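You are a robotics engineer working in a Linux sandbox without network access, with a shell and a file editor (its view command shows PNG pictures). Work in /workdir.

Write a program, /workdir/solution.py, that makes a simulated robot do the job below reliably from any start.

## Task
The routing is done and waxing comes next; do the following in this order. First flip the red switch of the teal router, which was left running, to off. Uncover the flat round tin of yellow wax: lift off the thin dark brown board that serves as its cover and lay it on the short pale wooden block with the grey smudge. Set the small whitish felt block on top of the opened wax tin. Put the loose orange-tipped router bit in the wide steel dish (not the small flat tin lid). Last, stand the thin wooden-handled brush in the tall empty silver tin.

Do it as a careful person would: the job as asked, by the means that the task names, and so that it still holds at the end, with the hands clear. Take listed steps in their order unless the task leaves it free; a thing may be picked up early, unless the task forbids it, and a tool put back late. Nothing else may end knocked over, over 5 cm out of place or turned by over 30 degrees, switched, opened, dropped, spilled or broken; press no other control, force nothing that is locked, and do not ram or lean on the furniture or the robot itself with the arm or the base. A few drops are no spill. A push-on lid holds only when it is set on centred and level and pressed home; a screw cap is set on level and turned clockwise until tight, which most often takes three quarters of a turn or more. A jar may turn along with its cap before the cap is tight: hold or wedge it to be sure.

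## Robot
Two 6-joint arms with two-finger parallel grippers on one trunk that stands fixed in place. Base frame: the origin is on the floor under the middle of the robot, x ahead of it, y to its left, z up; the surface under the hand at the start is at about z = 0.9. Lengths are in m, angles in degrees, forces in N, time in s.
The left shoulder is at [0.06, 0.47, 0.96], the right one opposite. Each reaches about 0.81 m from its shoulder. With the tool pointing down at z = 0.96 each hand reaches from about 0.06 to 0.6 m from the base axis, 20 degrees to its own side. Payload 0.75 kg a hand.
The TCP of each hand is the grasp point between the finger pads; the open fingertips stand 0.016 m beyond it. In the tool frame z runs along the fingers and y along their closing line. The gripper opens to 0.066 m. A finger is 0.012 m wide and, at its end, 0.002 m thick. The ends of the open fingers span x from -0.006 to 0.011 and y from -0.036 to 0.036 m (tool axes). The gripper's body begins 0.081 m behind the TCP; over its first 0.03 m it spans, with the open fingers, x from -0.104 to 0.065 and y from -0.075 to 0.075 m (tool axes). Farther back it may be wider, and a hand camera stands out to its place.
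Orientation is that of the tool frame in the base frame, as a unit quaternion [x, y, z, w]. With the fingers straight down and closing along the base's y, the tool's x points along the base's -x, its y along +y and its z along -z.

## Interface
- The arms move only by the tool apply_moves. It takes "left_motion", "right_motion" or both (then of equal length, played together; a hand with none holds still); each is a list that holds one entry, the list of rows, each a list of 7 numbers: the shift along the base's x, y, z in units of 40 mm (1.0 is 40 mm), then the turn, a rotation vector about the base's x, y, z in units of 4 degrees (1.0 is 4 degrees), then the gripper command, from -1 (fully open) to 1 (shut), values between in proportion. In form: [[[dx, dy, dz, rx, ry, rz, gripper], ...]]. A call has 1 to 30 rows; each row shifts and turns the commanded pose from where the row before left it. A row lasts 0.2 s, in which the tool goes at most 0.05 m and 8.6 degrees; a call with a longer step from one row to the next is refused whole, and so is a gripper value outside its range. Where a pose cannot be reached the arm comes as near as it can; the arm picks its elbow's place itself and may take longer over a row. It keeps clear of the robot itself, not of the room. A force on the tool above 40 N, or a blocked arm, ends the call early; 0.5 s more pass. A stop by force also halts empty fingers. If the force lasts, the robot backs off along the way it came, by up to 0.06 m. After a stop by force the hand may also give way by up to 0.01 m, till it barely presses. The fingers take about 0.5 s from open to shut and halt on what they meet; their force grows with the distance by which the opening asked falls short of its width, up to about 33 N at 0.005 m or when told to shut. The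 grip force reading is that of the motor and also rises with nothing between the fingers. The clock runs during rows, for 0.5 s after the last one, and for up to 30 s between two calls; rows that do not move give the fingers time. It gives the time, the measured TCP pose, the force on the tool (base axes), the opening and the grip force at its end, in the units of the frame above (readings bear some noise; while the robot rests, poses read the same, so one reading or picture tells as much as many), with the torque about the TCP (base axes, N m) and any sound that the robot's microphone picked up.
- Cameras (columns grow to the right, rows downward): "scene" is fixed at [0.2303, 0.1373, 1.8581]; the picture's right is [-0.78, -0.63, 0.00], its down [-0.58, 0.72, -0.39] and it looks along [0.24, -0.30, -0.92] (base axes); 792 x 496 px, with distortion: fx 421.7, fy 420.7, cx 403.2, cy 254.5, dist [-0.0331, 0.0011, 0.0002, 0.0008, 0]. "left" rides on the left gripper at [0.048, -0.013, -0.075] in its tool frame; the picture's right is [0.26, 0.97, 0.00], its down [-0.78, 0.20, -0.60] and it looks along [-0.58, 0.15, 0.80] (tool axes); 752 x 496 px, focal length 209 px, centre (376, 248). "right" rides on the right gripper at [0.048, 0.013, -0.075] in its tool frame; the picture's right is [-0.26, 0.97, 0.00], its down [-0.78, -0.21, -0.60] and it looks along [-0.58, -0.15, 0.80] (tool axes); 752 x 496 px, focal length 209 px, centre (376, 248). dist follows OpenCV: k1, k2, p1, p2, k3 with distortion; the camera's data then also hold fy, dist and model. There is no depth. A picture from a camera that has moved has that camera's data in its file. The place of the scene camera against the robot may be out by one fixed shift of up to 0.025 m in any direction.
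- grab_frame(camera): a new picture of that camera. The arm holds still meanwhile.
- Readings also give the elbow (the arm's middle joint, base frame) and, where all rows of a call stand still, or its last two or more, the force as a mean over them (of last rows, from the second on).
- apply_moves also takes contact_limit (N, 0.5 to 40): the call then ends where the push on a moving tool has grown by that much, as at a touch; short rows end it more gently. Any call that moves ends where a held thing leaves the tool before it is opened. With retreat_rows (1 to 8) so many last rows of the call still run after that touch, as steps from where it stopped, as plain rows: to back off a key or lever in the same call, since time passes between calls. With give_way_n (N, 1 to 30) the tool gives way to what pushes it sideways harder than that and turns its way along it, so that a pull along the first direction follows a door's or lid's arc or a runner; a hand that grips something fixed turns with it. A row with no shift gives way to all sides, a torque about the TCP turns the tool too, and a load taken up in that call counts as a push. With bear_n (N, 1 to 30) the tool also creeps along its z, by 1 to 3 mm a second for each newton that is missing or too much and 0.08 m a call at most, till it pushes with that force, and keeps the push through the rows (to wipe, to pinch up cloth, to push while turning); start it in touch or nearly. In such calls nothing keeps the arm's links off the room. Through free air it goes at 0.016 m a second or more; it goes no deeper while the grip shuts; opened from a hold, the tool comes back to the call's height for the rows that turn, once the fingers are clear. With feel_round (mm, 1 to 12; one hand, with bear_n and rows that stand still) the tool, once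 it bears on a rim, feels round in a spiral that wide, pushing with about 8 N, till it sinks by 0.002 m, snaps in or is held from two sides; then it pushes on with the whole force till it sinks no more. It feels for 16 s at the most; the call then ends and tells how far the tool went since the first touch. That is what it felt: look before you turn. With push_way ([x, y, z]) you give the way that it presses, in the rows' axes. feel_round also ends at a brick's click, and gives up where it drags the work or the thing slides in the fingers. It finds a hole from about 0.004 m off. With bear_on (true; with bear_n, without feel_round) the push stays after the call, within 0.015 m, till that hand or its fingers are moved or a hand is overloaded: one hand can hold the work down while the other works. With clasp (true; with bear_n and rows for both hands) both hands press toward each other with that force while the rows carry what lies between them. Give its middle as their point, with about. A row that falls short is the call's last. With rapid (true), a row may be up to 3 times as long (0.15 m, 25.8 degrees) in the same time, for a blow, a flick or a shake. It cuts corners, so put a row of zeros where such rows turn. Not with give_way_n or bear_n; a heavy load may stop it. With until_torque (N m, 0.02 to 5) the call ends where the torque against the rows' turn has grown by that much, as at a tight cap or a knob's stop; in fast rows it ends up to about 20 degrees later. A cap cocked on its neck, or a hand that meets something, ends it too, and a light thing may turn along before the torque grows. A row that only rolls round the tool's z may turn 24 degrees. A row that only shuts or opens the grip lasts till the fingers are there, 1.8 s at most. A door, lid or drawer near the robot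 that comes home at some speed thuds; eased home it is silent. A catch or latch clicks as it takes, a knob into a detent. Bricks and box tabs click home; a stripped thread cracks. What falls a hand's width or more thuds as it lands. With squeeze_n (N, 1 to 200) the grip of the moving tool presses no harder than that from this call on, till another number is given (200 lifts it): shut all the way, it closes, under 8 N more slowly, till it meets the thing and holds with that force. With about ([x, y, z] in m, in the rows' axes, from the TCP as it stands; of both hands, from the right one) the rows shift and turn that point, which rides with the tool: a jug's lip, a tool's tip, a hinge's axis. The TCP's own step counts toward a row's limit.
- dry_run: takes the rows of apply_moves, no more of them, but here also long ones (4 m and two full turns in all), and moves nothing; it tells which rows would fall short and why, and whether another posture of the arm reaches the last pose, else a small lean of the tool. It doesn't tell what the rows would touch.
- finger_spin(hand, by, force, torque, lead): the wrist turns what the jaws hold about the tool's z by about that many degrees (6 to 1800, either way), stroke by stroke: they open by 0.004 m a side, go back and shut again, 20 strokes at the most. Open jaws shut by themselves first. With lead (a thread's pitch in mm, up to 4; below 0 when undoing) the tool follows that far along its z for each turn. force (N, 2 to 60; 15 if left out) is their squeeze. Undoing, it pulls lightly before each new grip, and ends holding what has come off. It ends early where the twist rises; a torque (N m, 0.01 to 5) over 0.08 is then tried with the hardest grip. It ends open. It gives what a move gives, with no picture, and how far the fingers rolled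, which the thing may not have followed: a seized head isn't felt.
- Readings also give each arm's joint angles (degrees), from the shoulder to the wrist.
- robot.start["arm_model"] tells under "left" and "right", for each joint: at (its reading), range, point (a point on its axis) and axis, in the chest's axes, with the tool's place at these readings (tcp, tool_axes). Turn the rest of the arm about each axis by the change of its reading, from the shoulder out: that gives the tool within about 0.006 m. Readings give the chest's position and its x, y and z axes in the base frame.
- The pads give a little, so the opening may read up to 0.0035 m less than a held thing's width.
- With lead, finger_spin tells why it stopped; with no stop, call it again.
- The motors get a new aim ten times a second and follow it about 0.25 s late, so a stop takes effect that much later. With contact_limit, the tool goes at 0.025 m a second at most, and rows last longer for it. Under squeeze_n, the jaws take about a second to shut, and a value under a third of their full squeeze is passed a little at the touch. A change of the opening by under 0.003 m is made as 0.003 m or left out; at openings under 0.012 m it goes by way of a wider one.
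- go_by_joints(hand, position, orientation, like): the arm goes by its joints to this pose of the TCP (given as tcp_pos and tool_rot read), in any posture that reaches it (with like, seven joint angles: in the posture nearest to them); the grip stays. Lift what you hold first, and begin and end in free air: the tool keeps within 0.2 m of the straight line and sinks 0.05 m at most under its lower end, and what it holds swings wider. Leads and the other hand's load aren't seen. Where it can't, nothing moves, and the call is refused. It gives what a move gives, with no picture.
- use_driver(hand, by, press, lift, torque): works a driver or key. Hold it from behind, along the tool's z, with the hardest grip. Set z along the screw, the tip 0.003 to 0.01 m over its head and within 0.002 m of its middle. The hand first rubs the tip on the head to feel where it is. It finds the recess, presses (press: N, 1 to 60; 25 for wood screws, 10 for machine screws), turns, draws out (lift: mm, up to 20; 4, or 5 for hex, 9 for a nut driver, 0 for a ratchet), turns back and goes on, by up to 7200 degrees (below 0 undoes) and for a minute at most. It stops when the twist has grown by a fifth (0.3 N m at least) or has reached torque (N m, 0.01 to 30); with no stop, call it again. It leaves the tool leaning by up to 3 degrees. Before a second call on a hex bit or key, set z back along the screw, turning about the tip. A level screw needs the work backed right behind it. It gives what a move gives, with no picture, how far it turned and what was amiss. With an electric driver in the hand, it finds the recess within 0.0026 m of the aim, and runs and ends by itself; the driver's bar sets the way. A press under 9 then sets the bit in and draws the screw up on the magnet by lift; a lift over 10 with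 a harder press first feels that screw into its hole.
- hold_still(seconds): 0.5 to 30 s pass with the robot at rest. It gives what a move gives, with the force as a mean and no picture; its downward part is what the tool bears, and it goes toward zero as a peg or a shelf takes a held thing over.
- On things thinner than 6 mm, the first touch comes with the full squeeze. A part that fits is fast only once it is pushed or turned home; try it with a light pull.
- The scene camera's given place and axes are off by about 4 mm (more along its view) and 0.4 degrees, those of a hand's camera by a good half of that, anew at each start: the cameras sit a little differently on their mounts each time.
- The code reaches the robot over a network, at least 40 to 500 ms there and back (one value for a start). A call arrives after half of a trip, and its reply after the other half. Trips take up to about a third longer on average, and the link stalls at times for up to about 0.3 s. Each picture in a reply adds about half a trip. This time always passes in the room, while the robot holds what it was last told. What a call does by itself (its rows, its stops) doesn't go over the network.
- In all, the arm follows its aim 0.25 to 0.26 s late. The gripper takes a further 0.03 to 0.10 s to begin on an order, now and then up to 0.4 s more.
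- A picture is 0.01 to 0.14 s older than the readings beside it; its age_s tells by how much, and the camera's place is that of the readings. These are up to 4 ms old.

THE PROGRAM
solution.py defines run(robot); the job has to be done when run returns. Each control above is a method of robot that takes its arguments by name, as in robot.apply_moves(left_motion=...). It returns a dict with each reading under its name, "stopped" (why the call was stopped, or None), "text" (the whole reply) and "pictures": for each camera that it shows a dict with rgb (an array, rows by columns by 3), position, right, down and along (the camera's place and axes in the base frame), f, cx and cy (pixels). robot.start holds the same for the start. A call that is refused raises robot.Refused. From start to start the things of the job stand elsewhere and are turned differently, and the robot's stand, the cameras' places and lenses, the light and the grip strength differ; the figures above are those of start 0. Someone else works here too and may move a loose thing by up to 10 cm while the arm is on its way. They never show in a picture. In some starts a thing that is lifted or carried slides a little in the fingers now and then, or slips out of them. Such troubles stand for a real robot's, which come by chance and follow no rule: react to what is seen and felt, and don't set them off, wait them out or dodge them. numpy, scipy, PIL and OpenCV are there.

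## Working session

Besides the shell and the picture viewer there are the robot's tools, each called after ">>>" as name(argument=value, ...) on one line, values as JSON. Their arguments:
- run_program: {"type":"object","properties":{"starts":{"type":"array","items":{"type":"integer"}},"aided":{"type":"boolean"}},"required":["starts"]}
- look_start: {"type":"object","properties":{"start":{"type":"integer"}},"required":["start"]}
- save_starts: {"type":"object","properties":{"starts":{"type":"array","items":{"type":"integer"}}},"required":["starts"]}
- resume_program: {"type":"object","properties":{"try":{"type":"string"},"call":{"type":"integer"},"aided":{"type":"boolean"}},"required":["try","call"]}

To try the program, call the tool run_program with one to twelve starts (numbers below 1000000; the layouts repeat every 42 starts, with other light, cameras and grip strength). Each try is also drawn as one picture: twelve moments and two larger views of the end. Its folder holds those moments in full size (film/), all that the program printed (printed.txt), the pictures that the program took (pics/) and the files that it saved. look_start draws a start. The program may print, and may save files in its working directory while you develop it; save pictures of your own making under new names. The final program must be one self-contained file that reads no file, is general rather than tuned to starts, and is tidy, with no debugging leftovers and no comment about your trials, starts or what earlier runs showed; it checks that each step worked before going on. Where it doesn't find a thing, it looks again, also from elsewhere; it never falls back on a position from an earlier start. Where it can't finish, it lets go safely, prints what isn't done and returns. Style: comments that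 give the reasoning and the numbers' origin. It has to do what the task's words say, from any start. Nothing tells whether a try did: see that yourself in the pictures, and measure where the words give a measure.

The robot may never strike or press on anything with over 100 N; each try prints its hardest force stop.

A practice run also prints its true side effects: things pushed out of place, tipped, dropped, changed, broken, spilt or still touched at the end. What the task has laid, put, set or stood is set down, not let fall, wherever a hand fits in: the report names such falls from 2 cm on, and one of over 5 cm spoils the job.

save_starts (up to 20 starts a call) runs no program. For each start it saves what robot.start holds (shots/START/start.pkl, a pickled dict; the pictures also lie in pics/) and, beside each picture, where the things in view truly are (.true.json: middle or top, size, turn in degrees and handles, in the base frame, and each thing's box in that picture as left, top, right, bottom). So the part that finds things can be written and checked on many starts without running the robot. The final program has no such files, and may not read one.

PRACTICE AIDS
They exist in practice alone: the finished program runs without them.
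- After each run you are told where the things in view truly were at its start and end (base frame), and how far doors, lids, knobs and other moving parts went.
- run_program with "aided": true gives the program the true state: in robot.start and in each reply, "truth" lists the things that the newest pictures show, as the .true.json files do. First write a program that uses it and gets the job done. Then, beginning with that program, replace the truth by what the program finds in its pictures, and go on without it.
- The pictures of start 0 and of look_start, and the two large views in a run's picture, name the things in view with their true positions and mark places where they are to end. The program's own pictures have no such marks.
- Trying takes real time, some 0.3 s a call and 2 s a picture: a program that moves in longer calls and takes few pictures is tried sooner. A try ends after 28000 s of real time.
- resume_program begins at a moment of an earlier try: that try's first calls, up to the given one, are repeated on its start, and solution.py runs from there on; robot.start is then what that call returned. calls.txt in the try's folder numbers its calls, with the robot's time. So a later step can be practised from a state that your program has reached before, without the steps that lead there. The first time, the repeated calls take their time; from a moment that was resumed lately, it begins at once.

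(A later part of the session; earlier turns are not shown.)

```bash
cd /workdir; cat src/c_seeing.py
```

```text
# ---------------------------------------------------------------- pictures

# Colours against the bench as (log brightness, log red/green, log green/blue), with their spreads:
# measured on the things under many lights. Dividing by the bench removes exposure and colour cast.
HUES = {
    'bench': ((-0.15, 0.0, 0.0), (0.25, 0.03, 0.04)),       # its shadows included
    'walnut': ((-0.6, 0.19, 0.12), (0.3, 0.07, 0.07)),
    'maple': ((0.0, 0.03, 0.04), (0.22, 0.04, 0.045)),
    'felt': ((-0.1, 0.0, 0.035), (0.28, 0.035, 0.045)),
    'beech': ((-0.35, 0.15, 0.29), (0.5, 0.06, 0.11)),
    'bristle': ((-0.55, 0.09, 0.2), (0.45, 0.07, 0.12)),
    'orange': ((-0.6, 0.33, 0.37), (0.65, 0.14, 0.18)),
    'wax': ((-0.35, 0.13, 0.38), (0.35, 0.07, 0.16)),
    'steel': ((0.0, -0.02, -0.01), (0.9, 0.045, 0.045)),
    'tin': ((-0.7, -0.02, -0.01), (0.85, 0.06, 0.06)),
    'tinted tin': ((-1.2, 0.05, 0.1), (0.7, 0.06, 0.1)),
    'black': ((-1.3, -0.04, -0.04), (0.5, 0.1, 0.1)),
    'red': ((-0.9, 0.75, 0.1), (0.7, 0.3, 0.2)),
}
COLOURS = {**{name: [name] for name in HUES}, 'pale': ['bench', 'felt'], 'waxed felt': ['felt', 'wax'],
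           'filled tin': ['tin', 'tinted tin', 'beech']}
WORK_AREA = np.array([[0.2, -0.52], [0.84, 0.54]])      # x, y: the bench as far as a hand reaches


def sample(image, pixels):
    """The image at (column, row) places given as a 2-D array of them; pixel centres lie at halves."""
    return cv2.remap(image, (pixels - 0.5).astype(np.float32), None, cv2.INTER_LINEAR,
                     borderMode=cv2.BORDER_REPLICATE)


def edge_field(tones, blur, faint):
    """Edge strength (0 to 1, half at the slope 'faint') as a vector at twice the edge's angle.

    Doubling the angle makes light-to-dark and dark-to-light count alike, and lets an edge that runs
    across the expected one count against it.
    """
    smooth = cv2.GaussianBlur(tones, (0, 0), blur)
    dx, dy = (np.atleast_3d(cv2.Sobel(smooth, -1, *order, scale=1 / 8)) for order in ((1, 0), (0, 1)))
    xx, yy, xy = (dot(a, b) for a, b in ((dx, dx), (dy, dy), (dx, dy)))
    return np.dstack([xx - yy, 2 * xy]) / (xx + yy + np.float32(faint) ** 2)[..., None]


def doubled(normals):
    x, y = normals[..., 0], normals[..., 1]
    return np.stack([x * x - y * y, 2 * x * y], -1)


def likeness(colours, name):
    hues = np.float32([HUES[hue] for hue in COLOURS[name]])
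    return np.max([np.exp(-0.5 * length((colours - mean) / spread) ** 2) for mean, spread in hues], 0)


def in_work_area(points):
    return ((points[..., :2] > WORK_AREA[0]) & (points[..., :2] < WORK_AREA[1])).all(-1)


class View:
    """One picture, with its camera's name and pose and the (owner, solid, pose) of all that may hide things."""

    def __init__(self, picture, camera, pose, blockers, usual_bench=None):
        self.camera, self.pose, self.blockers = camera, pose, blockers
        self.focal = np.array([picture['f'], picture.get('fy', picture['f'])])
        self.centre = np.array([picture['cx'], picture['cy']])
        self.lens = picture.get('dist', [0.0] * 5)
        rgb = cv2.GaussianBlur(np.asarray(picture['rgb'], np.float32), (0, 0), 0.7)
        self.size = np.array(rgb.shape[1::-1])
        columns, rows = combinations(np.arange(4, self.size[0], 10), np.arange(4, self.size[1], 10))
        rays = rotate(pose, np.c_[(np.c_[columns, rows] - self.centre) / self.focal, np.ones(len(rows))])
        spots = pose[:3, 3] + rays * ((BENCH - pose[2, 3]) / np.minimum(rays[:, 2], -1e-6))[:, None]
        bare = in_work_area(spots) & self.shows(spots)
        bench = rgb[rows, columns][bare if bare.sum() > 30 else slice(None)]
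        # The bench is the commonest light colour; the darker samples are floor, shadow and things.
        bench = np.median(bench[bench.sum(1) >= 0.7 * np.percentile(bench.sum(1), 85)], 0)
        # Where under a tenth of the picture is bench, this camera's last picture is the better guide.
        self.bench = bench = bench if bare.mean() > 0.1 or usual_bench is None else usual_bench
        opponent = np.float32([[1 / 3, 1 / 3, 1 / 3], [1, -1, 0], [0, 1, -1]])
        self.colours = cv2.transform(np.log((rgb + 6) / (bench + 6)), opponent)
        # For edges the dark end is flattened, where there is only grain, and hue counts double.
        self.tones = cv2.transform(np.log(rgb / (bench + 1) + 0.3), opponent * np.float32([[1], [2], [2]]))
        self.edges = edge_field(self.tones, 0.6, 0.014)

    def pixels(self, points):
        seen = place(inv(self.pose), points)
        x, y = np.moveaxis(np.clip(seen[..., :2] / np.maximum(seen[..., 2:], 1e-3), -2.5, 2.5), -1, 0)
        k1, k2, p1, p2, k3 = self.lens
        r2 = x * x + y * y
        radial = 1 + r2 * (k1 + r2 * (k2 + r2 * k3))
        return np.stack([x * radial + 2 * p1 * x * y + p2 * (r2 + 2 * x * x),
                         y * radial + 2 * p2 * x * y + p1 * (r2 + 2 * y * y)], -1) * self.focal + self.centre

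    def shows(self, points, without=None):
        """Which points are inside the picture and not hidden."""
        pixels, eye = self.pixels(points), self.pose[:3, 3]
        shown = ((pixels > 3) & (pixels < self.size - 3)).all(1) & ((points - eye) @ self.pose[:3, 2] > 0.02)
        for owner, solid, pose in self.blockers:
            if owner != without and shown.any():
                back = inv(pose)
                shown[shown] = ~solid.hides(place(back, eye[None])[0], place(back, points[shown]))
        return shown

    def suits(self, pose):
        """Whether a thing here can be judged: close by, or seen from above (20 degrees) at 3 mm a pixel or finer."""
        ray = self.pose[:3, 3] - pose[:3, 3]
        return length(ray) < 0.23 or ray[2] > 0.34 * length(ray) and length(ray) < 0.0032 * self.focal[0]

    def outline(self, name, solids, pose):
        """Points and tangents, in the thing's axes, of its edges that show here, and their share of all."""
        eye = place(inv(pose), self.pose[None, :3, 3])[0]
        found = []
        for solid in solids:
            faces_seen = (dot(eye - solid.edges[:, :1], solid.edges[:, 2:]) > 0).sum(1)
            sharp = dot(solid.edges[:, 2], solid.edges[:, 3]) < 0.7
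            shows = {'silhouette': faces_seen == 1, 'all': (faces_seen == 1) | (faces_seen == 2) & sharp,
                     'rims': sharp, None: slice(0)}
            found.append(solid.edges[shows[solid.outline], :2])
        edges = np.vstack(found)
        for solid in solids:
            edges = edges[~solid.hides(eye, edges[:, 0])]
        shown = self.shows(place(pose, edges[:, 0]), without=name)
        return edges[shown, 0], edges[shown, 1], shown.sum() / max(1, len(shown))

    def trace(self, pose, points, tangents):
        """Where edge points lie in the picture, and the unit normals of their edges there."""
        pixels = self.pixels(place(pose, points))
        along = unit(self.pixels(place(pose, points + 1e-4 * tangents)) - pixels)
        return pixels, along[..., ::-1] * [-1, 1]

    def nearest_edges(self, pixels, normals, reach):
        """How far along each normal the best edge within reach lies, and how distinct it is."""
        steps = np.arange(-reach - 1.5, reach + 1.6, 0.5)
        line = pixels[:, None] + normals[:, None] * steps[:, None]
        along = np.c_[normals[:, 1], -normals[:, 0]][:, None]
        profile = sum(sample(self.tones, line + k * along) for k in (-1.5, 0, 1.5)) / 3
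        slope, steps = length(profile[:, 4:] - profile[:, :-4]) / 2, steps[2:-2]
        before, peak, after = slope[:, :-2], slope[:, 1:-1], slope[:, 2:]
        distinct = peak ** 2 / (peak ** 2 + 0.014 ** 2) * ((peak >= before) & (peak > after))
        best = np.argmax(distinct * peak ** 0.25 * np.exp(-0.5 * (steps[1:-1] / reach) ** 2), 1)
        before, peak, after, distinct = (a[np.arange(len(best)), best] for a in (before, peak, after, distinct))
        vertex = np.clip((before - after) / (before - 2 * peak + after - 1e-9), -1, 1) / 4
        return steps[1:-1][best] + vertex, distinct

    def match(self, name, solids, pose):
        """How well a thing at this pose explains the picture (0 to 1), and what share of it shows."""
        points, tangents, share = self.outline(name, solids, pose)
        if len(points) < 8:
            return 0.0, 0.0
        pixels, normals = self.trace(pose, points, tangents)
        leeway = np.hypot(0.6, 0.0006 * self.focal[0] / length(place(pose, points) - self.pose[:3, 3]))
        across = sample(self.edges, pixels[:, None] + (normals * leeway[:, None])[:, None] * np.linspace(-1, 1, 5)[:, None])
        edges = np.maximum(dot(across, doubled(normals)[:, None]).max(1), 0)
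        if solids[0].colour == 'felt' and pose[2, 3] < BENCH + 0.02:
            # Felt has the bench's own colour, so a bare strip between two other things has its looks.
            # Edges with anything but bench outside them may be those things' own, and hardly count.
            outward = normals * (np.sign(dot(normals, pixels - pixels.mean(0))) * (leeway + 2))[:, None]
            edges *= np.where(likeness(sample(self.colours, (pixels + outward)[None])[0], 'pale') > 0.01, 1, 0.3)
        fits = []
        for solid in solids:
            if solid.colour:
                points, normals = place(pose, solid.spots[0]), rotate(pose, solid.spots[1])
                lit = dot(unit(self.pose[:3, 3] - points), normals) > 0.25
                lit &= (normals[:, 2] > 0.6) | (solid.outline != 'all')
                points = points[lit][self.shows(points[lit], without=name)]
                if len(points):
                    fits.append(likeness(sample(self.colours, self.pixels(points)[None])[0], solid.colour_at(pose)))
        colour = np.concatenate(fits).mean() if fits else 0.5
        return edges.mean() * np.sqrt(colour), share

    def share_of(self, colour, points, without=None):
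        """What share of these points, as far as they show, has this colour; None if hardly any show."""
        points = points[self.shows(points, without)]
        if len(points) > 5:
            return (likeness(sample(self.colours, self.pixels(points)[None])[0], colour) > 0.05).mean()

    def sift(self, solids, poses, count=4):
        """The few of many poses at which a thing's edges and colours fit best, heedless of what hides it."""
        eyes = place(inv(poses), self.pose[None, :3, 3])
        edges = np.vstack([solid.edges for solid in solids if solid.outline])
        edges = edges[::len(edges) // 150 + 1]
        on_rim = (dot(eyes[:, :, None] - edges[:, :1], edges[:, 2:]) > 0).sum(-1) == 1
        pixels, normals = self.trace(poses, edges[:, 0], edges[:, 1])
        found = dot(sample(cv2.GaussianBlur(self.edges, (0, 0), 1.5), pixels), doubled(normals))
        score = (found * on_rim).sum(1) / on_rim.sum(1)
        for solid in solids:
            if solid.colour:
                pixels = self.pixels(place(poses, solid.spots[0][::10]))
                score += 0.3 * likeness(sample(self.colours, pixels), solid.colour_at(poses[0])).mean(1) / len(solids)
        return poses[np.argsort(-score)[:count]]

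    def plan_view(self, height, corner, shape, cell, without):
        """The picture redrawn on a level grid: its points, where they are in the picture, and which show."""
        x, y = np.meshgrid(corner[0] + cell * np.arange(shape[0]), corner[1] + cell * np.arange(shape[1]))
        points = np.dstack([x, y, np.full_like(x, height)])
        coarse = points[::3, ::3]
        shown = self.shows(coarse.reshape(-1, 3), without).reshape(coarse.shape[:2])
        shown = cv2.erode(shown.astype(np.float32), np.ones((2, 2))).repeat(3, 0).repeat(3, 1)
        return points, self.pixels(points), shown[:x.shape[0], :x.shape[1]]

    def candidates(self, name, solids, rest, span, around, count=4):
        """The likeliest poses of a thing that lies as in rest, turned and shifted anywhere in an area.

        At the height of its top the picture, redrawn as a plan, shows that face undistorted, so its
        colour and rim can be found by correlation.
        """
        cell, halo = 0.002, 4
        solids = [solid for solid in solids if solid.outline][:1 if name == 'router' else None]
        corners = [place(rest, solid.corners) for solid in solids]
        levels = corners[0][:, 2]
        height = {'bit': levels.mean(), 'dish': levels.min()}.get(name, levels.max())
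        if self.pose[2, 3] < height + 0.03:
            return []
        if solids[0].hollow:
            corners = [corners[0][np.abs(levels - height) < 0.001]]
        half = int(max(length(c[:, :2]).max() for c in corners) / cell) + halo + 2
        low, high = around[0] - half * cell, around[1] + half * cell
        points, pixels, shown = self.plan_view(height, low, np.ceil((high - low) / cell).astype(int), cell, name)
        if shown.sum() < 20:
            return []
        field = edge_field(sample(self.tones, pixels), 0.9, 0.01) * shown[..., None]
        colours = sample(self.colours, pixels)
        # What is hidden counts as half a match, so that a thing that partly shows can still win.
        tints = [(likeness(colours, solid.colour_at(rest)) - 0.4) * shown for solid in solids if solid.colour]
        best, best_yaw = np.full(shown.shape, -9.0), np.zeros(shown.shape)
        for yaw in np.arange(-span, span + 1, 180 / max(12, half)) * DEG:
            masks = [np.zeros((2 * half + 1,) * 2, np.uint8) for _ in solids]
            for mask, c in zip(masks, corners):
                rim = cv2.convexHull(np.int32(np.round((place(turn('z', yaw), c)[:, :2] / cell + half) * 64)))
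                cv2.fillConvexPoly(mask, rim, 255, cv2.LINE_AA, 6)
            masks = [mask.astype(np.float32) / 255 for mask in masks]
            whole = np.minimum(sum(masks), 1)
            rim = edge_field(whole, 0.7, 0.15)
            rim /= length(rim).sum()
            ring = cv2.dilate(whole, np.ones((2 * halo + 1,) * 2)) - cv2.dilate(whole, np.ones((3, 3)))
            score = sum(cv2.filter2D(field[..., k], -1, rim[..., k]) for k in (0, 1))
            for solid, tint, mask in zip(solids, tints, masks):
                stands_out = likeness(np.zeros(3), solid.colour) < 0.05
                kernel = mask / whole.sum() - (0.5 * stands_out * mask.sum() / whole.sum()) * ring / ring.sum()
                score += cv2.filter2D(tint, -1, kernel) * (1.0 if stands_out else 0.5)
            best_yaw[score > best] = yaw
            best = np.maximum(best, score)
        best[((points[..., :2] < around[0]) | (points[..., :2] > around[1])).any(-1)] = -9
        peaks = np.argwhere((best == cv2.dilate(best, np.ones((11, 11)))) & (best > 0.15))
        peaks = sorted(map(tuple, peaks), key=lambda at: -best[at])[:count]
        return [shift(*points[at][:2]) @ turn('z', best_yaw[at]) @ rest for at in peaks]
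```

```bash
cd /workdir; cat src/d_belief.py
```

```text
# ---------------------------------------------------------------- what the robot believes

def resting(name, on=BENCH, poses=np.eye(4)):
    """The poses moved up or down till the thing just touches a surface this high."""
    return shift(z=on - place(poses, SKINS[name])[..., 2].min(-1)) @ poses


DESTINATION = {'board': 'block', 'felt': 'wax tin', 'bit': 'dish', 'brush': 'tall tin'}      # in the task's order
WAX_TOP, BLOCK_TOP, DISH_FLOOR, TIN_FLOOR = BENCH + np.array([0.03, 0.02, 0.012, 0.003])
BIT_LYING, BIT_HEADFIRST = turn('y', 90 * DEG), turn('y', 180 * DEG)
# How each thing may rest: (pose, how many degrees it may be turned either way, what it lies on).
# The router is only looked for with its switch towards the robot, where a hand can work it.
RESTS = {
    'router': [(resting('router'), 60, None)],
    'board': [(resting('board', WAX_TOP), 90, 'wax tin'), (resting('board', BLOCK_TOP), 90, 'block'),
              (resting('board'), 90, None)],
    'wax tin': [(resting('wax tin'), 0, None)],
    'block': [(resting('block'), 90, None)],
    'dish': [(resting('dish'), 0, None)],
    'tall tin': [(resting('tall tin'), 0, None)],
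    'bit': [(resting('bit'), 0, None), (resting('bit', DISH_FLOOR, BIT_LYING), 180, 'dish'),
            (resting('bit', DISH_FLOOR, BIT_HEADFIRST), 0, 'dish'), (resting('bit', BENCH, BIT_HEADFIRST), 0, None),
            (resting('bit', BENCH, BIT_LYING), 180, None)],
    'brush': [(resting('brush'), 180, None)],
    'felt': [(resting('felt'), 90, None), (resting('felt', WAX_TOP), 90, 'wax tin'),
             (resting('felt', BENCH, turn('x', 90 * DEG)), 90, None), (resting('felt', BENCH, turn('y', 90 * DEG)), 90, None)],
}
# The match (View.match) under which a thing has gone, and the least one for a thing where it is
# expected, for a new find, and for not searching further. Bare bench gives about 0.1, a clear view 0.7.
GONE, STILL_THERE, FOUND, SURE = 0.23, 0.3, 0.42, 0.62

# Spreads (x, y, z, then turns about them). The cameras' and joints' come from the robot's
# description and from fits of calibration pictures: the wrist's readings are the worst.
SCENE_SPREAD = [0.014] * 3 + [0.5 * DEG] * 3
MOUNT_SPREAD = [0.0015, 0.0015, 0.003] + [0.3 * DEG] * 3
ARM_SPREAD = [0.7 * DEG] * 3 + [2.5 * DEG] * 3 + [0.003] * 3        # six joints, then the whole arm's shift
ARM_DRIFT = [0.1 * DEG] * 3 + [0.35 * DEG] * 3 + [0.0007] * 3       # their change with a new posture
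RESTING_SPREAD = [0.004, 0.004, 0.0004, 0.2 * DEG, 0.2 * DEG, 6 * DEG]
RESTING_DRIFT = [0.0004, 0.0004, 0, 0, 0, 0.2 * DEG]
ANEW_SPREAD = [0.04, 0.04, 0.0004, 0.2 * DEG, 0.2 * DEG, 6 * DEG]
LOOSE_SPREAD = [0.003, 0.003, 0.002, 3 * DEG, 3 * DEG, 4 * DEG]       # just let go
TUMBLED_SPREAD = [0.01, 0.01, 0.01, 30 * DEG, 15 * DEG, 8 * DEG]
NUDGED_SPREAD = [0.003, 0.003, 0.0003, 0, 0, 3 * DEG]
# In the tool's axes: the pads fix a thing along their closing line, but it may slide and swing between them.
HELD_SPREAD = [0.003, 0.0007, 0.003, 1.5 * DEG, 5 * DEG, 1.5 * DEG]
MAP_CORNER, MAP_CELL, MAP_SHAPE = np.array([0.15, -0.7]), 0.005, (170, 280)
CLUTTER_TOP = BENCH + 0.05          # the other tools on the bench lie lower than this


def camera_pose(picture):
    axes = Rotation.from_matrix(np.array([picture['right'], picture['down'], picture['along']]).T)
    return pose_of(picture['position'], axes.as_matrix())


def read_tool(reply, side):
    return pose_of(reply[side + '_tcp_pos'], Rotation.from_quat(reply[side + '_tool_rot']).as_matrix())


class Belief:
    """Poses of cameras and things and the errors of the arms' readings, with their joint covariance."""

    def __init__(self, start):
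        self.random = np.random.default_rng(0)
        self.slots, size = {}, 0
        for item in ['scene', 'left camera', 'right camera', *SIDES, *SHAPES]:
            self.slots[item] = slice(size, size + (9 if item in SIDES else 6))
            size = self.slots[item].stop
        self.covariance, self.no_change = np.zeros((size, size)), np.zeros(size)
        self.poses = {'scene': camera_pose(start['pictures']['scene'])}     # in the holder's axes, if held
        self.holder = {}
        self.shapes = {name: list(solids) for name, solids in SHAPES.items()}
        self.missing = set()            # things that were not where they were last seen
        self.refuted = []               # (name, pose) where a close look did not find a thing
        self.handled = set()            # things that may no longer lie as they were left for the robot
        self.errors = {side: np.zeros(9) for side in SIDES}
        self.clutter = np.ones(MAP_SHAPE[::-1])     # from each cell of the bench to the nearest unknown thing
        self.inland = np.ones(MAP_SHAPE[::-1])      # and to the bench's edge
        self.bare = np.zeros(MAP_SHAPE[::-1], bool)
        self.joints, self.opening, self.mount, self.bench_colour = {}, {}, {}, {}
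        self.read(start)
        self.last_look = dict(self.joints)
        self.forget('scene', SCENE_SPREAD)
        for side in SIDES:
            self.mount[side] = inv(read_tool(start, side)) @ camera_pose(start['pictures'][side])
            self.poses[side + ' camera'], self.holder[side + ' camera'] = self.mount[side], side
            self.forget(side + ' camera', MOUNT_SPREAD)
            self.forget(side, ARM_SPREAD)

    def read(self, reply):
        """Take in the arms' readings; the tool's pose is given finer than the joints' angles."""
        for side in SIDES:
            self.joints[side] = joints_for(side, read_tool(reply, side))
            self.opening[side] = reply[side + '_opening']

    def true_joints(self, side):
        return self.joints[side] + self.errors[side][:6]

    def where(self, item, change=None):
        """The pose of a thing, a camera or (by its side) a tool in the base frame."""
        change = self.no_change if change is None else change
        own = change[self.slots[item]]
        if item in SIDES:
            return shift(*(self.errors[item] + own)[6:]) @ tool_at(item, self.true_joints(item) + own[:6])
        pose = bend(self.poses[item], own)
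        return self.where(self.holder[item], change) @ pose if item in self.holder else pose

    def things(self):
        return [name for name in SHAPES if name in self.poses]

    def knows(self, name):
        return name in self.poses and name not in self.missing

    def load(self, side):
        return next((name for name in SHAPES if self.holder.get(name) == side), None)

    def doubt(self, item, spread):
        self.covariance[self.slots[item], self.slots[item]] += np.diag(np.square(spread))

    def forget(self, item, spread):
        self.covariance[self.slots[item]] = self.covariance[:, self.slots[item]] = 0
        self.doubt(item, spread)

    def put(self, name, pose, spread, holder=None):
        """Start afresh with a thing at this pose, free or in a hand."""
        self.holder.pop(name, None)
        self.missing.discard(name)
        self.poses[name] = inv(self.where(holder)) @ pose if holder else pose
        if holder:
            self.holder[name] = holder
        self.forget(name, spread)

    def refute(self, name):
        self.missing.add(name)
        self.refuted.append((name, self.where(name)))

    def changed(self, change):
        """A copy of this belief with its state changed by so much."""
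        other = copy.copy(self)
        other.errors = {side: errors + change[self.slots[side]] for side, errors in self.errors.items()}
        other.poses = {item: bend(pose, change[self.slots[item]]) for item, pose in self.poses.items()}
        other.holder, other.missing, other.covariance = dict(self.holder), set(self.missing), self.covariance.copy()
        return other

    def blockers(self, camera):
        bodies = [(name, solid, self.where(name)) for name in self.things() if self.knows(name)
                  for solid in self.shapes[name]]
        for side in SIDES:
            tool = self.where(side)
            bodies += [(side, FINGERS[s], tool @ shift(y=s * self.opening[side] / 2)) for s in FINGERS]
            bodies += [(side, solid, tool) for solid in PALM + [CAMERA_BODY] * (camera != side + ' camera')]
            bodies += [(side, solid, pose) for solid, pose in zip(LINKS, links(side, self.true_joints(side)))]
        return bodies

    def aim(self, view):
        """Bring the view's camera pose and blockers in line with this belief."""
        view.pose, view.blockers = self.where(view.camera), self.blockers(view.camera)

    def map_bench(self, view):
        """Note where the scene camera shows bare bench, and where things that have no model."""
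        self.aim(view)
        _, pixels, shown = view.plan_view(BENCH, MAP_CORNER, MAP_SHAPE, MAP_CELL, None)
        bare = likeness(sample(view.colours, pixels), 'bench') > 0.03
        self.bare = ndimage.binary_closing(bare & (shown > 0), iterations=2)
        core = np.argwhere(ndimage.binary_opening(self.bare, np.ones((12, 12))))
        if len(core):       # the bench is convex, whatever stands on it
            top = cv2.fillConvexPoly(np.zeros(self.bare.shape, np.uint8), cv2.convexHull(np.int32(core[:, ::-1])), 1)
            self.inland = ndimage.distance_transform_edt(top) * MAP_CELL
        # Specks under 25 mm are grain, dog holes and the known things' fringes. What reaches the
        # map's near side is the floor and the robot, which lie lower than the bench.
        parts, _ = ndimage.label(ndimage.binary_opening(~bare & (shown > 0), np.ones((5, 5))))
        clutter = (parts > 0) & ~np.isin(parts, parts[:, :10])
        if clutter.any():
            self.clutter = ndimage.distance_transform_edt(~clutter) * MAP_CELL

    def mapped(self, grid, points):
        cells = np.clip(np.round((points[..., :2] - MAP_CORNER) / MAP_CELL).astype(int), 0, np.array(MAP_SHAPE) - 1)
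        return grid[cells[..., 1], cells[..., 0]]

    def clutter_distance(self, points):
        return np.maximum(self.mapped(self.clutter, points), points[..., 2] - CLUTTER_TOP)

    def slopes(self, item):
        """How the item's pose (six numbers) follows each number of the state."""
        slopes, pose = np.zeros((6, len(self.no_change))), self.where(item)
        for owner in filter(None, (item, self.holder.get(item))):
            for i in range(self.slots[owner].start, self.slots[owner].stop):
                slopes[:, i] = step_between(pose, self.where(item, np.eye(len(self.no_change))[i] * 1e-5)) / 1e-5
        return slopes

    def predict(self, view, outlines, slopes, change):
        """The outlines' pixels and normals, the pixels' slopes by the state, and each point's weight."""
        view.pose = self.where(view.camera, change)
        parts = []
        for item, (points, tangents) in outlines.items():
            pose = self.where(item, change)
            pixels, normals = view.trace(pose, points, tangents)
            points = place(pose, points)
            by_point = np.stack([view.pixels(points + step) - pixels for step in np.eye(3) * 1e-5], -1) / 1e-5
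            by_item, by_camera = (np.concatenate([by_point, np.cross((points - origin[:3, 3])[:, None], by_point)], -1)
                                  for origin in (pose, view.pose))
            # An edge is good to 0.4 px and its model to 0.4 mm. Points on one thing share such errors,
            # so they never count for more than 20 independent ones.
            error = np.hypot(0.4, 0.0004 * view.focal[0] / length(points - view.pose[:3, 3]))
            parts.append((pixels, normals, by_item @ slopes[item] - by_camera @ slopes[view.camera],
                          min(1, 20 / len(points)) / error ** 2))
        return [np.concatenate(part) for part in zip(*parts)]

    def roughly(self, view, outlines, slopes, change):
        """Where edges may lie many pixels off, draw states at random and home in on the best ones."""
        pixels, normals, by_state, weights = self.predict(view, outlines, slopes, change)
        some = slice(None, None, len(pixels) // 300 + 1)
        pixels, normals, by_state, weights = pixels[some], normals[some], by_state[some], weights[some]
        values, vectors = np.linalg.eigh(self.covariance)
        root = vectors * np.sqrt(np.maximum(values, 0))
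        _, sizes, ways = np.linalg.svd(np.einsum('ij,ijk->ik', normals, by_state) @ root, full_matrices=False)
        sizes = sizes / np.sqrt(len(pixels))
        if sizes[0] < 1:
            return change
        root = root @ ways[sizes > 0.5].T        # only the ways of erring that show as half a pixel or more
        moves = (by_state @ root).astype(np.float32)
        mean, spread = np.zeros(root.shape[1]), np.eye(root.shape[1]) * 1.3
        for blur in (2.5, 2.0, 1.5, 1.0):
            field = cv2.GaussianBlur(view.edges, (0, 0), blur)
            draws = mean + self.random.standard_normal((2500, len(mean))) @ spread
            found = sample(field, pixels + np.einsum('ijk,lk->lij', moves, draws.astype(np.float32), optimize=True))
            score = dot(found, doubled(normals)) @ weights / weights.sum() - 0.002 * dot(draws, draws)
            best = draws[np.argsort(-score)[:25]]
            mean = best[0]
            spread = np.linalg.cholesky((best - mean).T @ (best - mean) / 50 + 0.003 * np.eye(len(mean))).T
        return change + root @ mean

    def fit(self, view, outlines, change=None, search=True):
        """The change of the state that lays the outlines on the picture's edges, and the new covariance."""
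        outlines = {item: outline for item, outline in outlines.items() if len(outline[0]) >= 8}
        change, covariance = self.no_change if change is None else change, self.covariance
        if not outlines:
            return change, covariance
        slopes = {item: self.slopes(item) for item in [view.camera, *outlines]}
        if search:
            change = self.roughly(view, outlines, slopes, change)
        for reach in (4, 3, 2, 2, 1.5):
            pixels, normals, by_state, weights = self.predict(view, outlines, slopes, change)
            off, distinct = view.nearest_edges(pixels, normals, reach)
            by_state = np.einsum('ij,ijk->ik', normals, by_state)
            wanted, left = off + by_state @ change, off * 0.5
            for _ in range(3):      # edges that the rest disagree with lose their say
                say = weights * distinct / (1 + (left / (0.4 * reach)) ** 2)
                after = np.linalg.solve(np.eye(len(change)) + covariance @ (by_state.T * say) @ by_state, covariance)
                change = after @ (by_state.T @ (say * wanted))
                left = wanted - by_state @ change
        return change, (after + after.T) / 2

    def commit(self, view, change, covariance):
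        other = self.changed(change)
        self.errors, self.poses, self.covariance = other.errors, other.poses, covariance
        self.aim(view)

    def outlines(self, view, names):
        self.aim(view)
        return {name: view.outline(name, self.shapes[name], self.where(name))[:2] for name in names}

    def plausible(self, view, name, pose, support):
        """A thing lies on its support, or with bench round it, and not inside another thing."""
        if support and self.knows(support) and length((self.where(support) - pose)[:2, 3]) > 0.085:
            return False
        skin = place(pose, SKINS[name])
        around = skin[:, :2] + 0.02 * unit(skin[:, :2] - pose[:2, 3]) + 0.02 * np.sign(skin[:, :2] - pose[:2, 3])
        bare = view.share_of('bench', np.c_[around, np.full(len(around), BENCH)])
        if not support and bare is not None and bare < 0.4:
            return False
        return self.clearance(name, pose) > -0.007

    def clearance(self, name, pose):
        """The gap from a thing at this pose to the nearest other one; negative if they overlap."""
        skin = place(pose, SKINS[name])
        others = [other for other in self.things() if other != name and self.knows(other) and other not in self.holder]
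        return min([self.clutter_distance(skin).min()] + [solid.distance(place(inv(self.where(other)), skin)).min()
                                                          for other in others for solid in self.shapes[other]])

    def credence(self, name, pose):
        """How far a find here is to be trusted. Look-alikes match about three quarters as well as the real thing."""
        far_out = name in DESTINATION and name not in self.holder and pose[0, 3] > 0.7      # beyond a hand's grasp
        # From above, the head alone of a bit that has fallen over is as good as the whole of one that stands.
        balanced = name == 'bit' and name in self.handled and name not in self.holder and abs(pose[2, 2]) > 0.7
        refuted = sum(other == name and apart(pose, at) < 0.03 for other, at in self.refuted)
        return 0.75 ** (far_out + balanced + refuted)

    def best_of(self, view, name, poses, spread):
        """Fit a thing alone from each of these poses; the best match and its pose."""
        best, trial = (0.0, None), self.changed(self.no_change)
        trial.covariance[:] = 0
        for pose in poses:
            trial.put(name, pose, spread, self.holder.get(name))
            pose = trial.where(name, trial.fit(view, {name: view.outline(name, self.shapes[name], pose)[:2]}, search=False)[0])
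            match, share = view.match(name, self.shapes[name], pose)
            # A glimpse proves less than a full view: a few edges match anywhere by chance.
            match *= min(1, 0.4 + share) * (share > 0.25) * self.credence(name, pose)
            best = max(best, (match, pose), key=lambda pair: pair[0])
        return best

    def brush_stands(self, view):
        """Whether the tall tin's mouth shows wood: a tenth of it or more does with the brush in it, else none."""
        if 'brush' in self.holder or 'brush' not in self.handled or not self.knows('tall tin'):
            return False
        angle, radius = combinations(np.arange(0, 360, 10) * DEG, 0.03 * np.sqrt(np.arange(0.05, 1, 0.1)))
        mouth = place(self.where('tall tin'), shift(radius * np.cos(angle), radius * np.sin(angle), 0.044)[:, :3, 3])
        return view.shows(mouth, 'brush').mean() > 0.5 and (view.share_of('beech', mouth, 'brush') or 0) > 0.06

    def scatter(self, view, name, pose, spread):
        """Poses that fit the picture, by ever smaller random steps (in the thing's own axes) from the best so far."""
        poses = pose[None]
        for scale in (1, 0.4, 0.15):
            steps = self.random.standard_normal((1600, 6)) * spread * scale
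            poses = poses.repeat(len(steps) // len(poses), 0) @ bend(np.eye(4), steps)
            lowered = resting(name, BENCH, poses)
            poses = view.sift(self.shapes[name], np.where(lowered[:, 2:3, 3:] > poses[:, 2:3, 3:], lowered, poses))
        return poses

    def search(self, view, name, everywhere):
        """The best match of a thing, and its pose: in the hand, near where it was, or all over the bench."""
        self.aim(view)
        if name in self.holder:     # pushed against something, a long thing slides a long way through the pads
            spread = [0.009 + 0.2 * SKINS[name][:, 0].max(), 0.0007, 0.009, 1.5 * DEG, 12 * DEG, 1.5 * DEG]
            return self.best_of(view, name, self.scatter(view, name, self.where(name), spread), HELD_SPREAD)
        if name == 'wax tin' and name not in self.poses:    # told from the dish of yellow glue by its cover
            if not self.knows('board'):
                return 0.0, None
            area = self.where('board')[:2, 3] + [[-0.04], [0.04]]
        elif everywhere or name not in self.poses:
            area = WORK_AREA
        else:       # the other worker moves things by up to 0.1 m
            area = self.where(name)[:2, 3] + [[-0.14], [0.14]]
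        finds = [(pose, support) for rest, span, support in RESTS[name][:None if name in self.handled else 1]
                 for pose in view.candidates(name, self.shapes[name], rest, span, area) if view.suits(pose)]
        best = self.best_of(view, name, [pose for pose, support in finds if self.plausible(view, name, pose, support)],
                            RESTING_SPREAD)
        if best[0] < SURE and name in self.handled and name != 'bit' and view.camera != 'scene':
            # A thing that has fallen may lean on another. Only a close look can tell.
            seeds = [pose for pose, _ in finds[:2]] + [self.where(name)]
            poses = [pose for seed in seeds for pose in self.scatter(view, name, seed, TUMBLED_SPREAD)[:2]
                     if abs(self.clearance(name, pose)) < 0.008]
            match, pose = self.best_of(view, name, poses, LOOSE_SPREAD)
            best = (match, pose) if match > max(best[0], FOUND) + 0.08 else best
        return best

    def observe(self, camera, picture, wanted=(), everywhere=False):
        """Learn from a picture, and search it for the wanted things. Returns the view and what it shows."""
        if camera in SIDES:
            side, camera = camera, camera + ' camera'
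            self.joints[side] = joints_for(side, camera_pose(picture) @ inv(self.mount[side]))
            self.doubt(side, np.multiply(ARM_DRIFT, min(1, 0.2 + length(self.joints[side] - self.last_look[side]))))
            self.last_look[side] = self.joints[side]
        view = View(picture, camera, self.where(camera), self.blockers(camera), self.bench_colour.get(camera))
        self.bench_colour[camera] = view.bench
        if camera != 'scene' and self.opening[side] > 0.06:
            self.commit(view, *self.fit(view, {side: finger_edges(self.opening[side])}))
        for name in self.things():
            self.doubt(name, HELD_SPREAD if name in self.holder else NUDGED_SPREAD if name in wanted[:1] else RESTING_DRIFT)
        known = [name for name in self.things() if self.knows(name) and view.suits(self.where(name))]
        change = self.fit(view, self.outlines(view, known))[0].copy()
        guess, seen = self.changed(change), []
        for name in SHAPES:
            guess.aim(view)
            holder = self.holder.get(name)
            match, share = view.match(name, self.shapes[name], guess.where(name)) if name in known else (0, 0)
            in_doubt = name in wanted and (everywhere or not self.knows(name) or share > 0.35 and match < SURE)
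            rival, pose = guess.search(view, name, everywhere) if in_doubt else (0, None)
            if rival >= max(FOUND, match + 0.12):
                guess.put(name, pose, HELD_SPREAD, holder)
                # Its place on the bench is now known only through this picture, so it starts out wide open.
                self.put(name, pose, np.multiply(HELD_SPREAD, 3) if holder else ANEW_SPREAD, holder)
                self.poses[name], change[self.slots[name]] = guess.poses[name], 0
                seen.append(name)
            elif match >= STILL_THERE and share > 0.15:
                seen.append(name)
            elif in_doubt and share > 0.35 and match < GONE and not holder:
                self.missing.add(name)
        self.commit(view, *self.fit(view, guess.outlines(view, seen), change, search=False))
        if self.brush_stands(view):     # it leans any way, and from above too little of it shows for a fit
            self.put('brush', shift(*self.where('tall tin')[:2, 3]) @ resting('brush', TIN_FLOOR, turn('y', -90 * DEG)),
                     LOOSE_SPREAD)
            seen.append('brush')
        return view, seen
```

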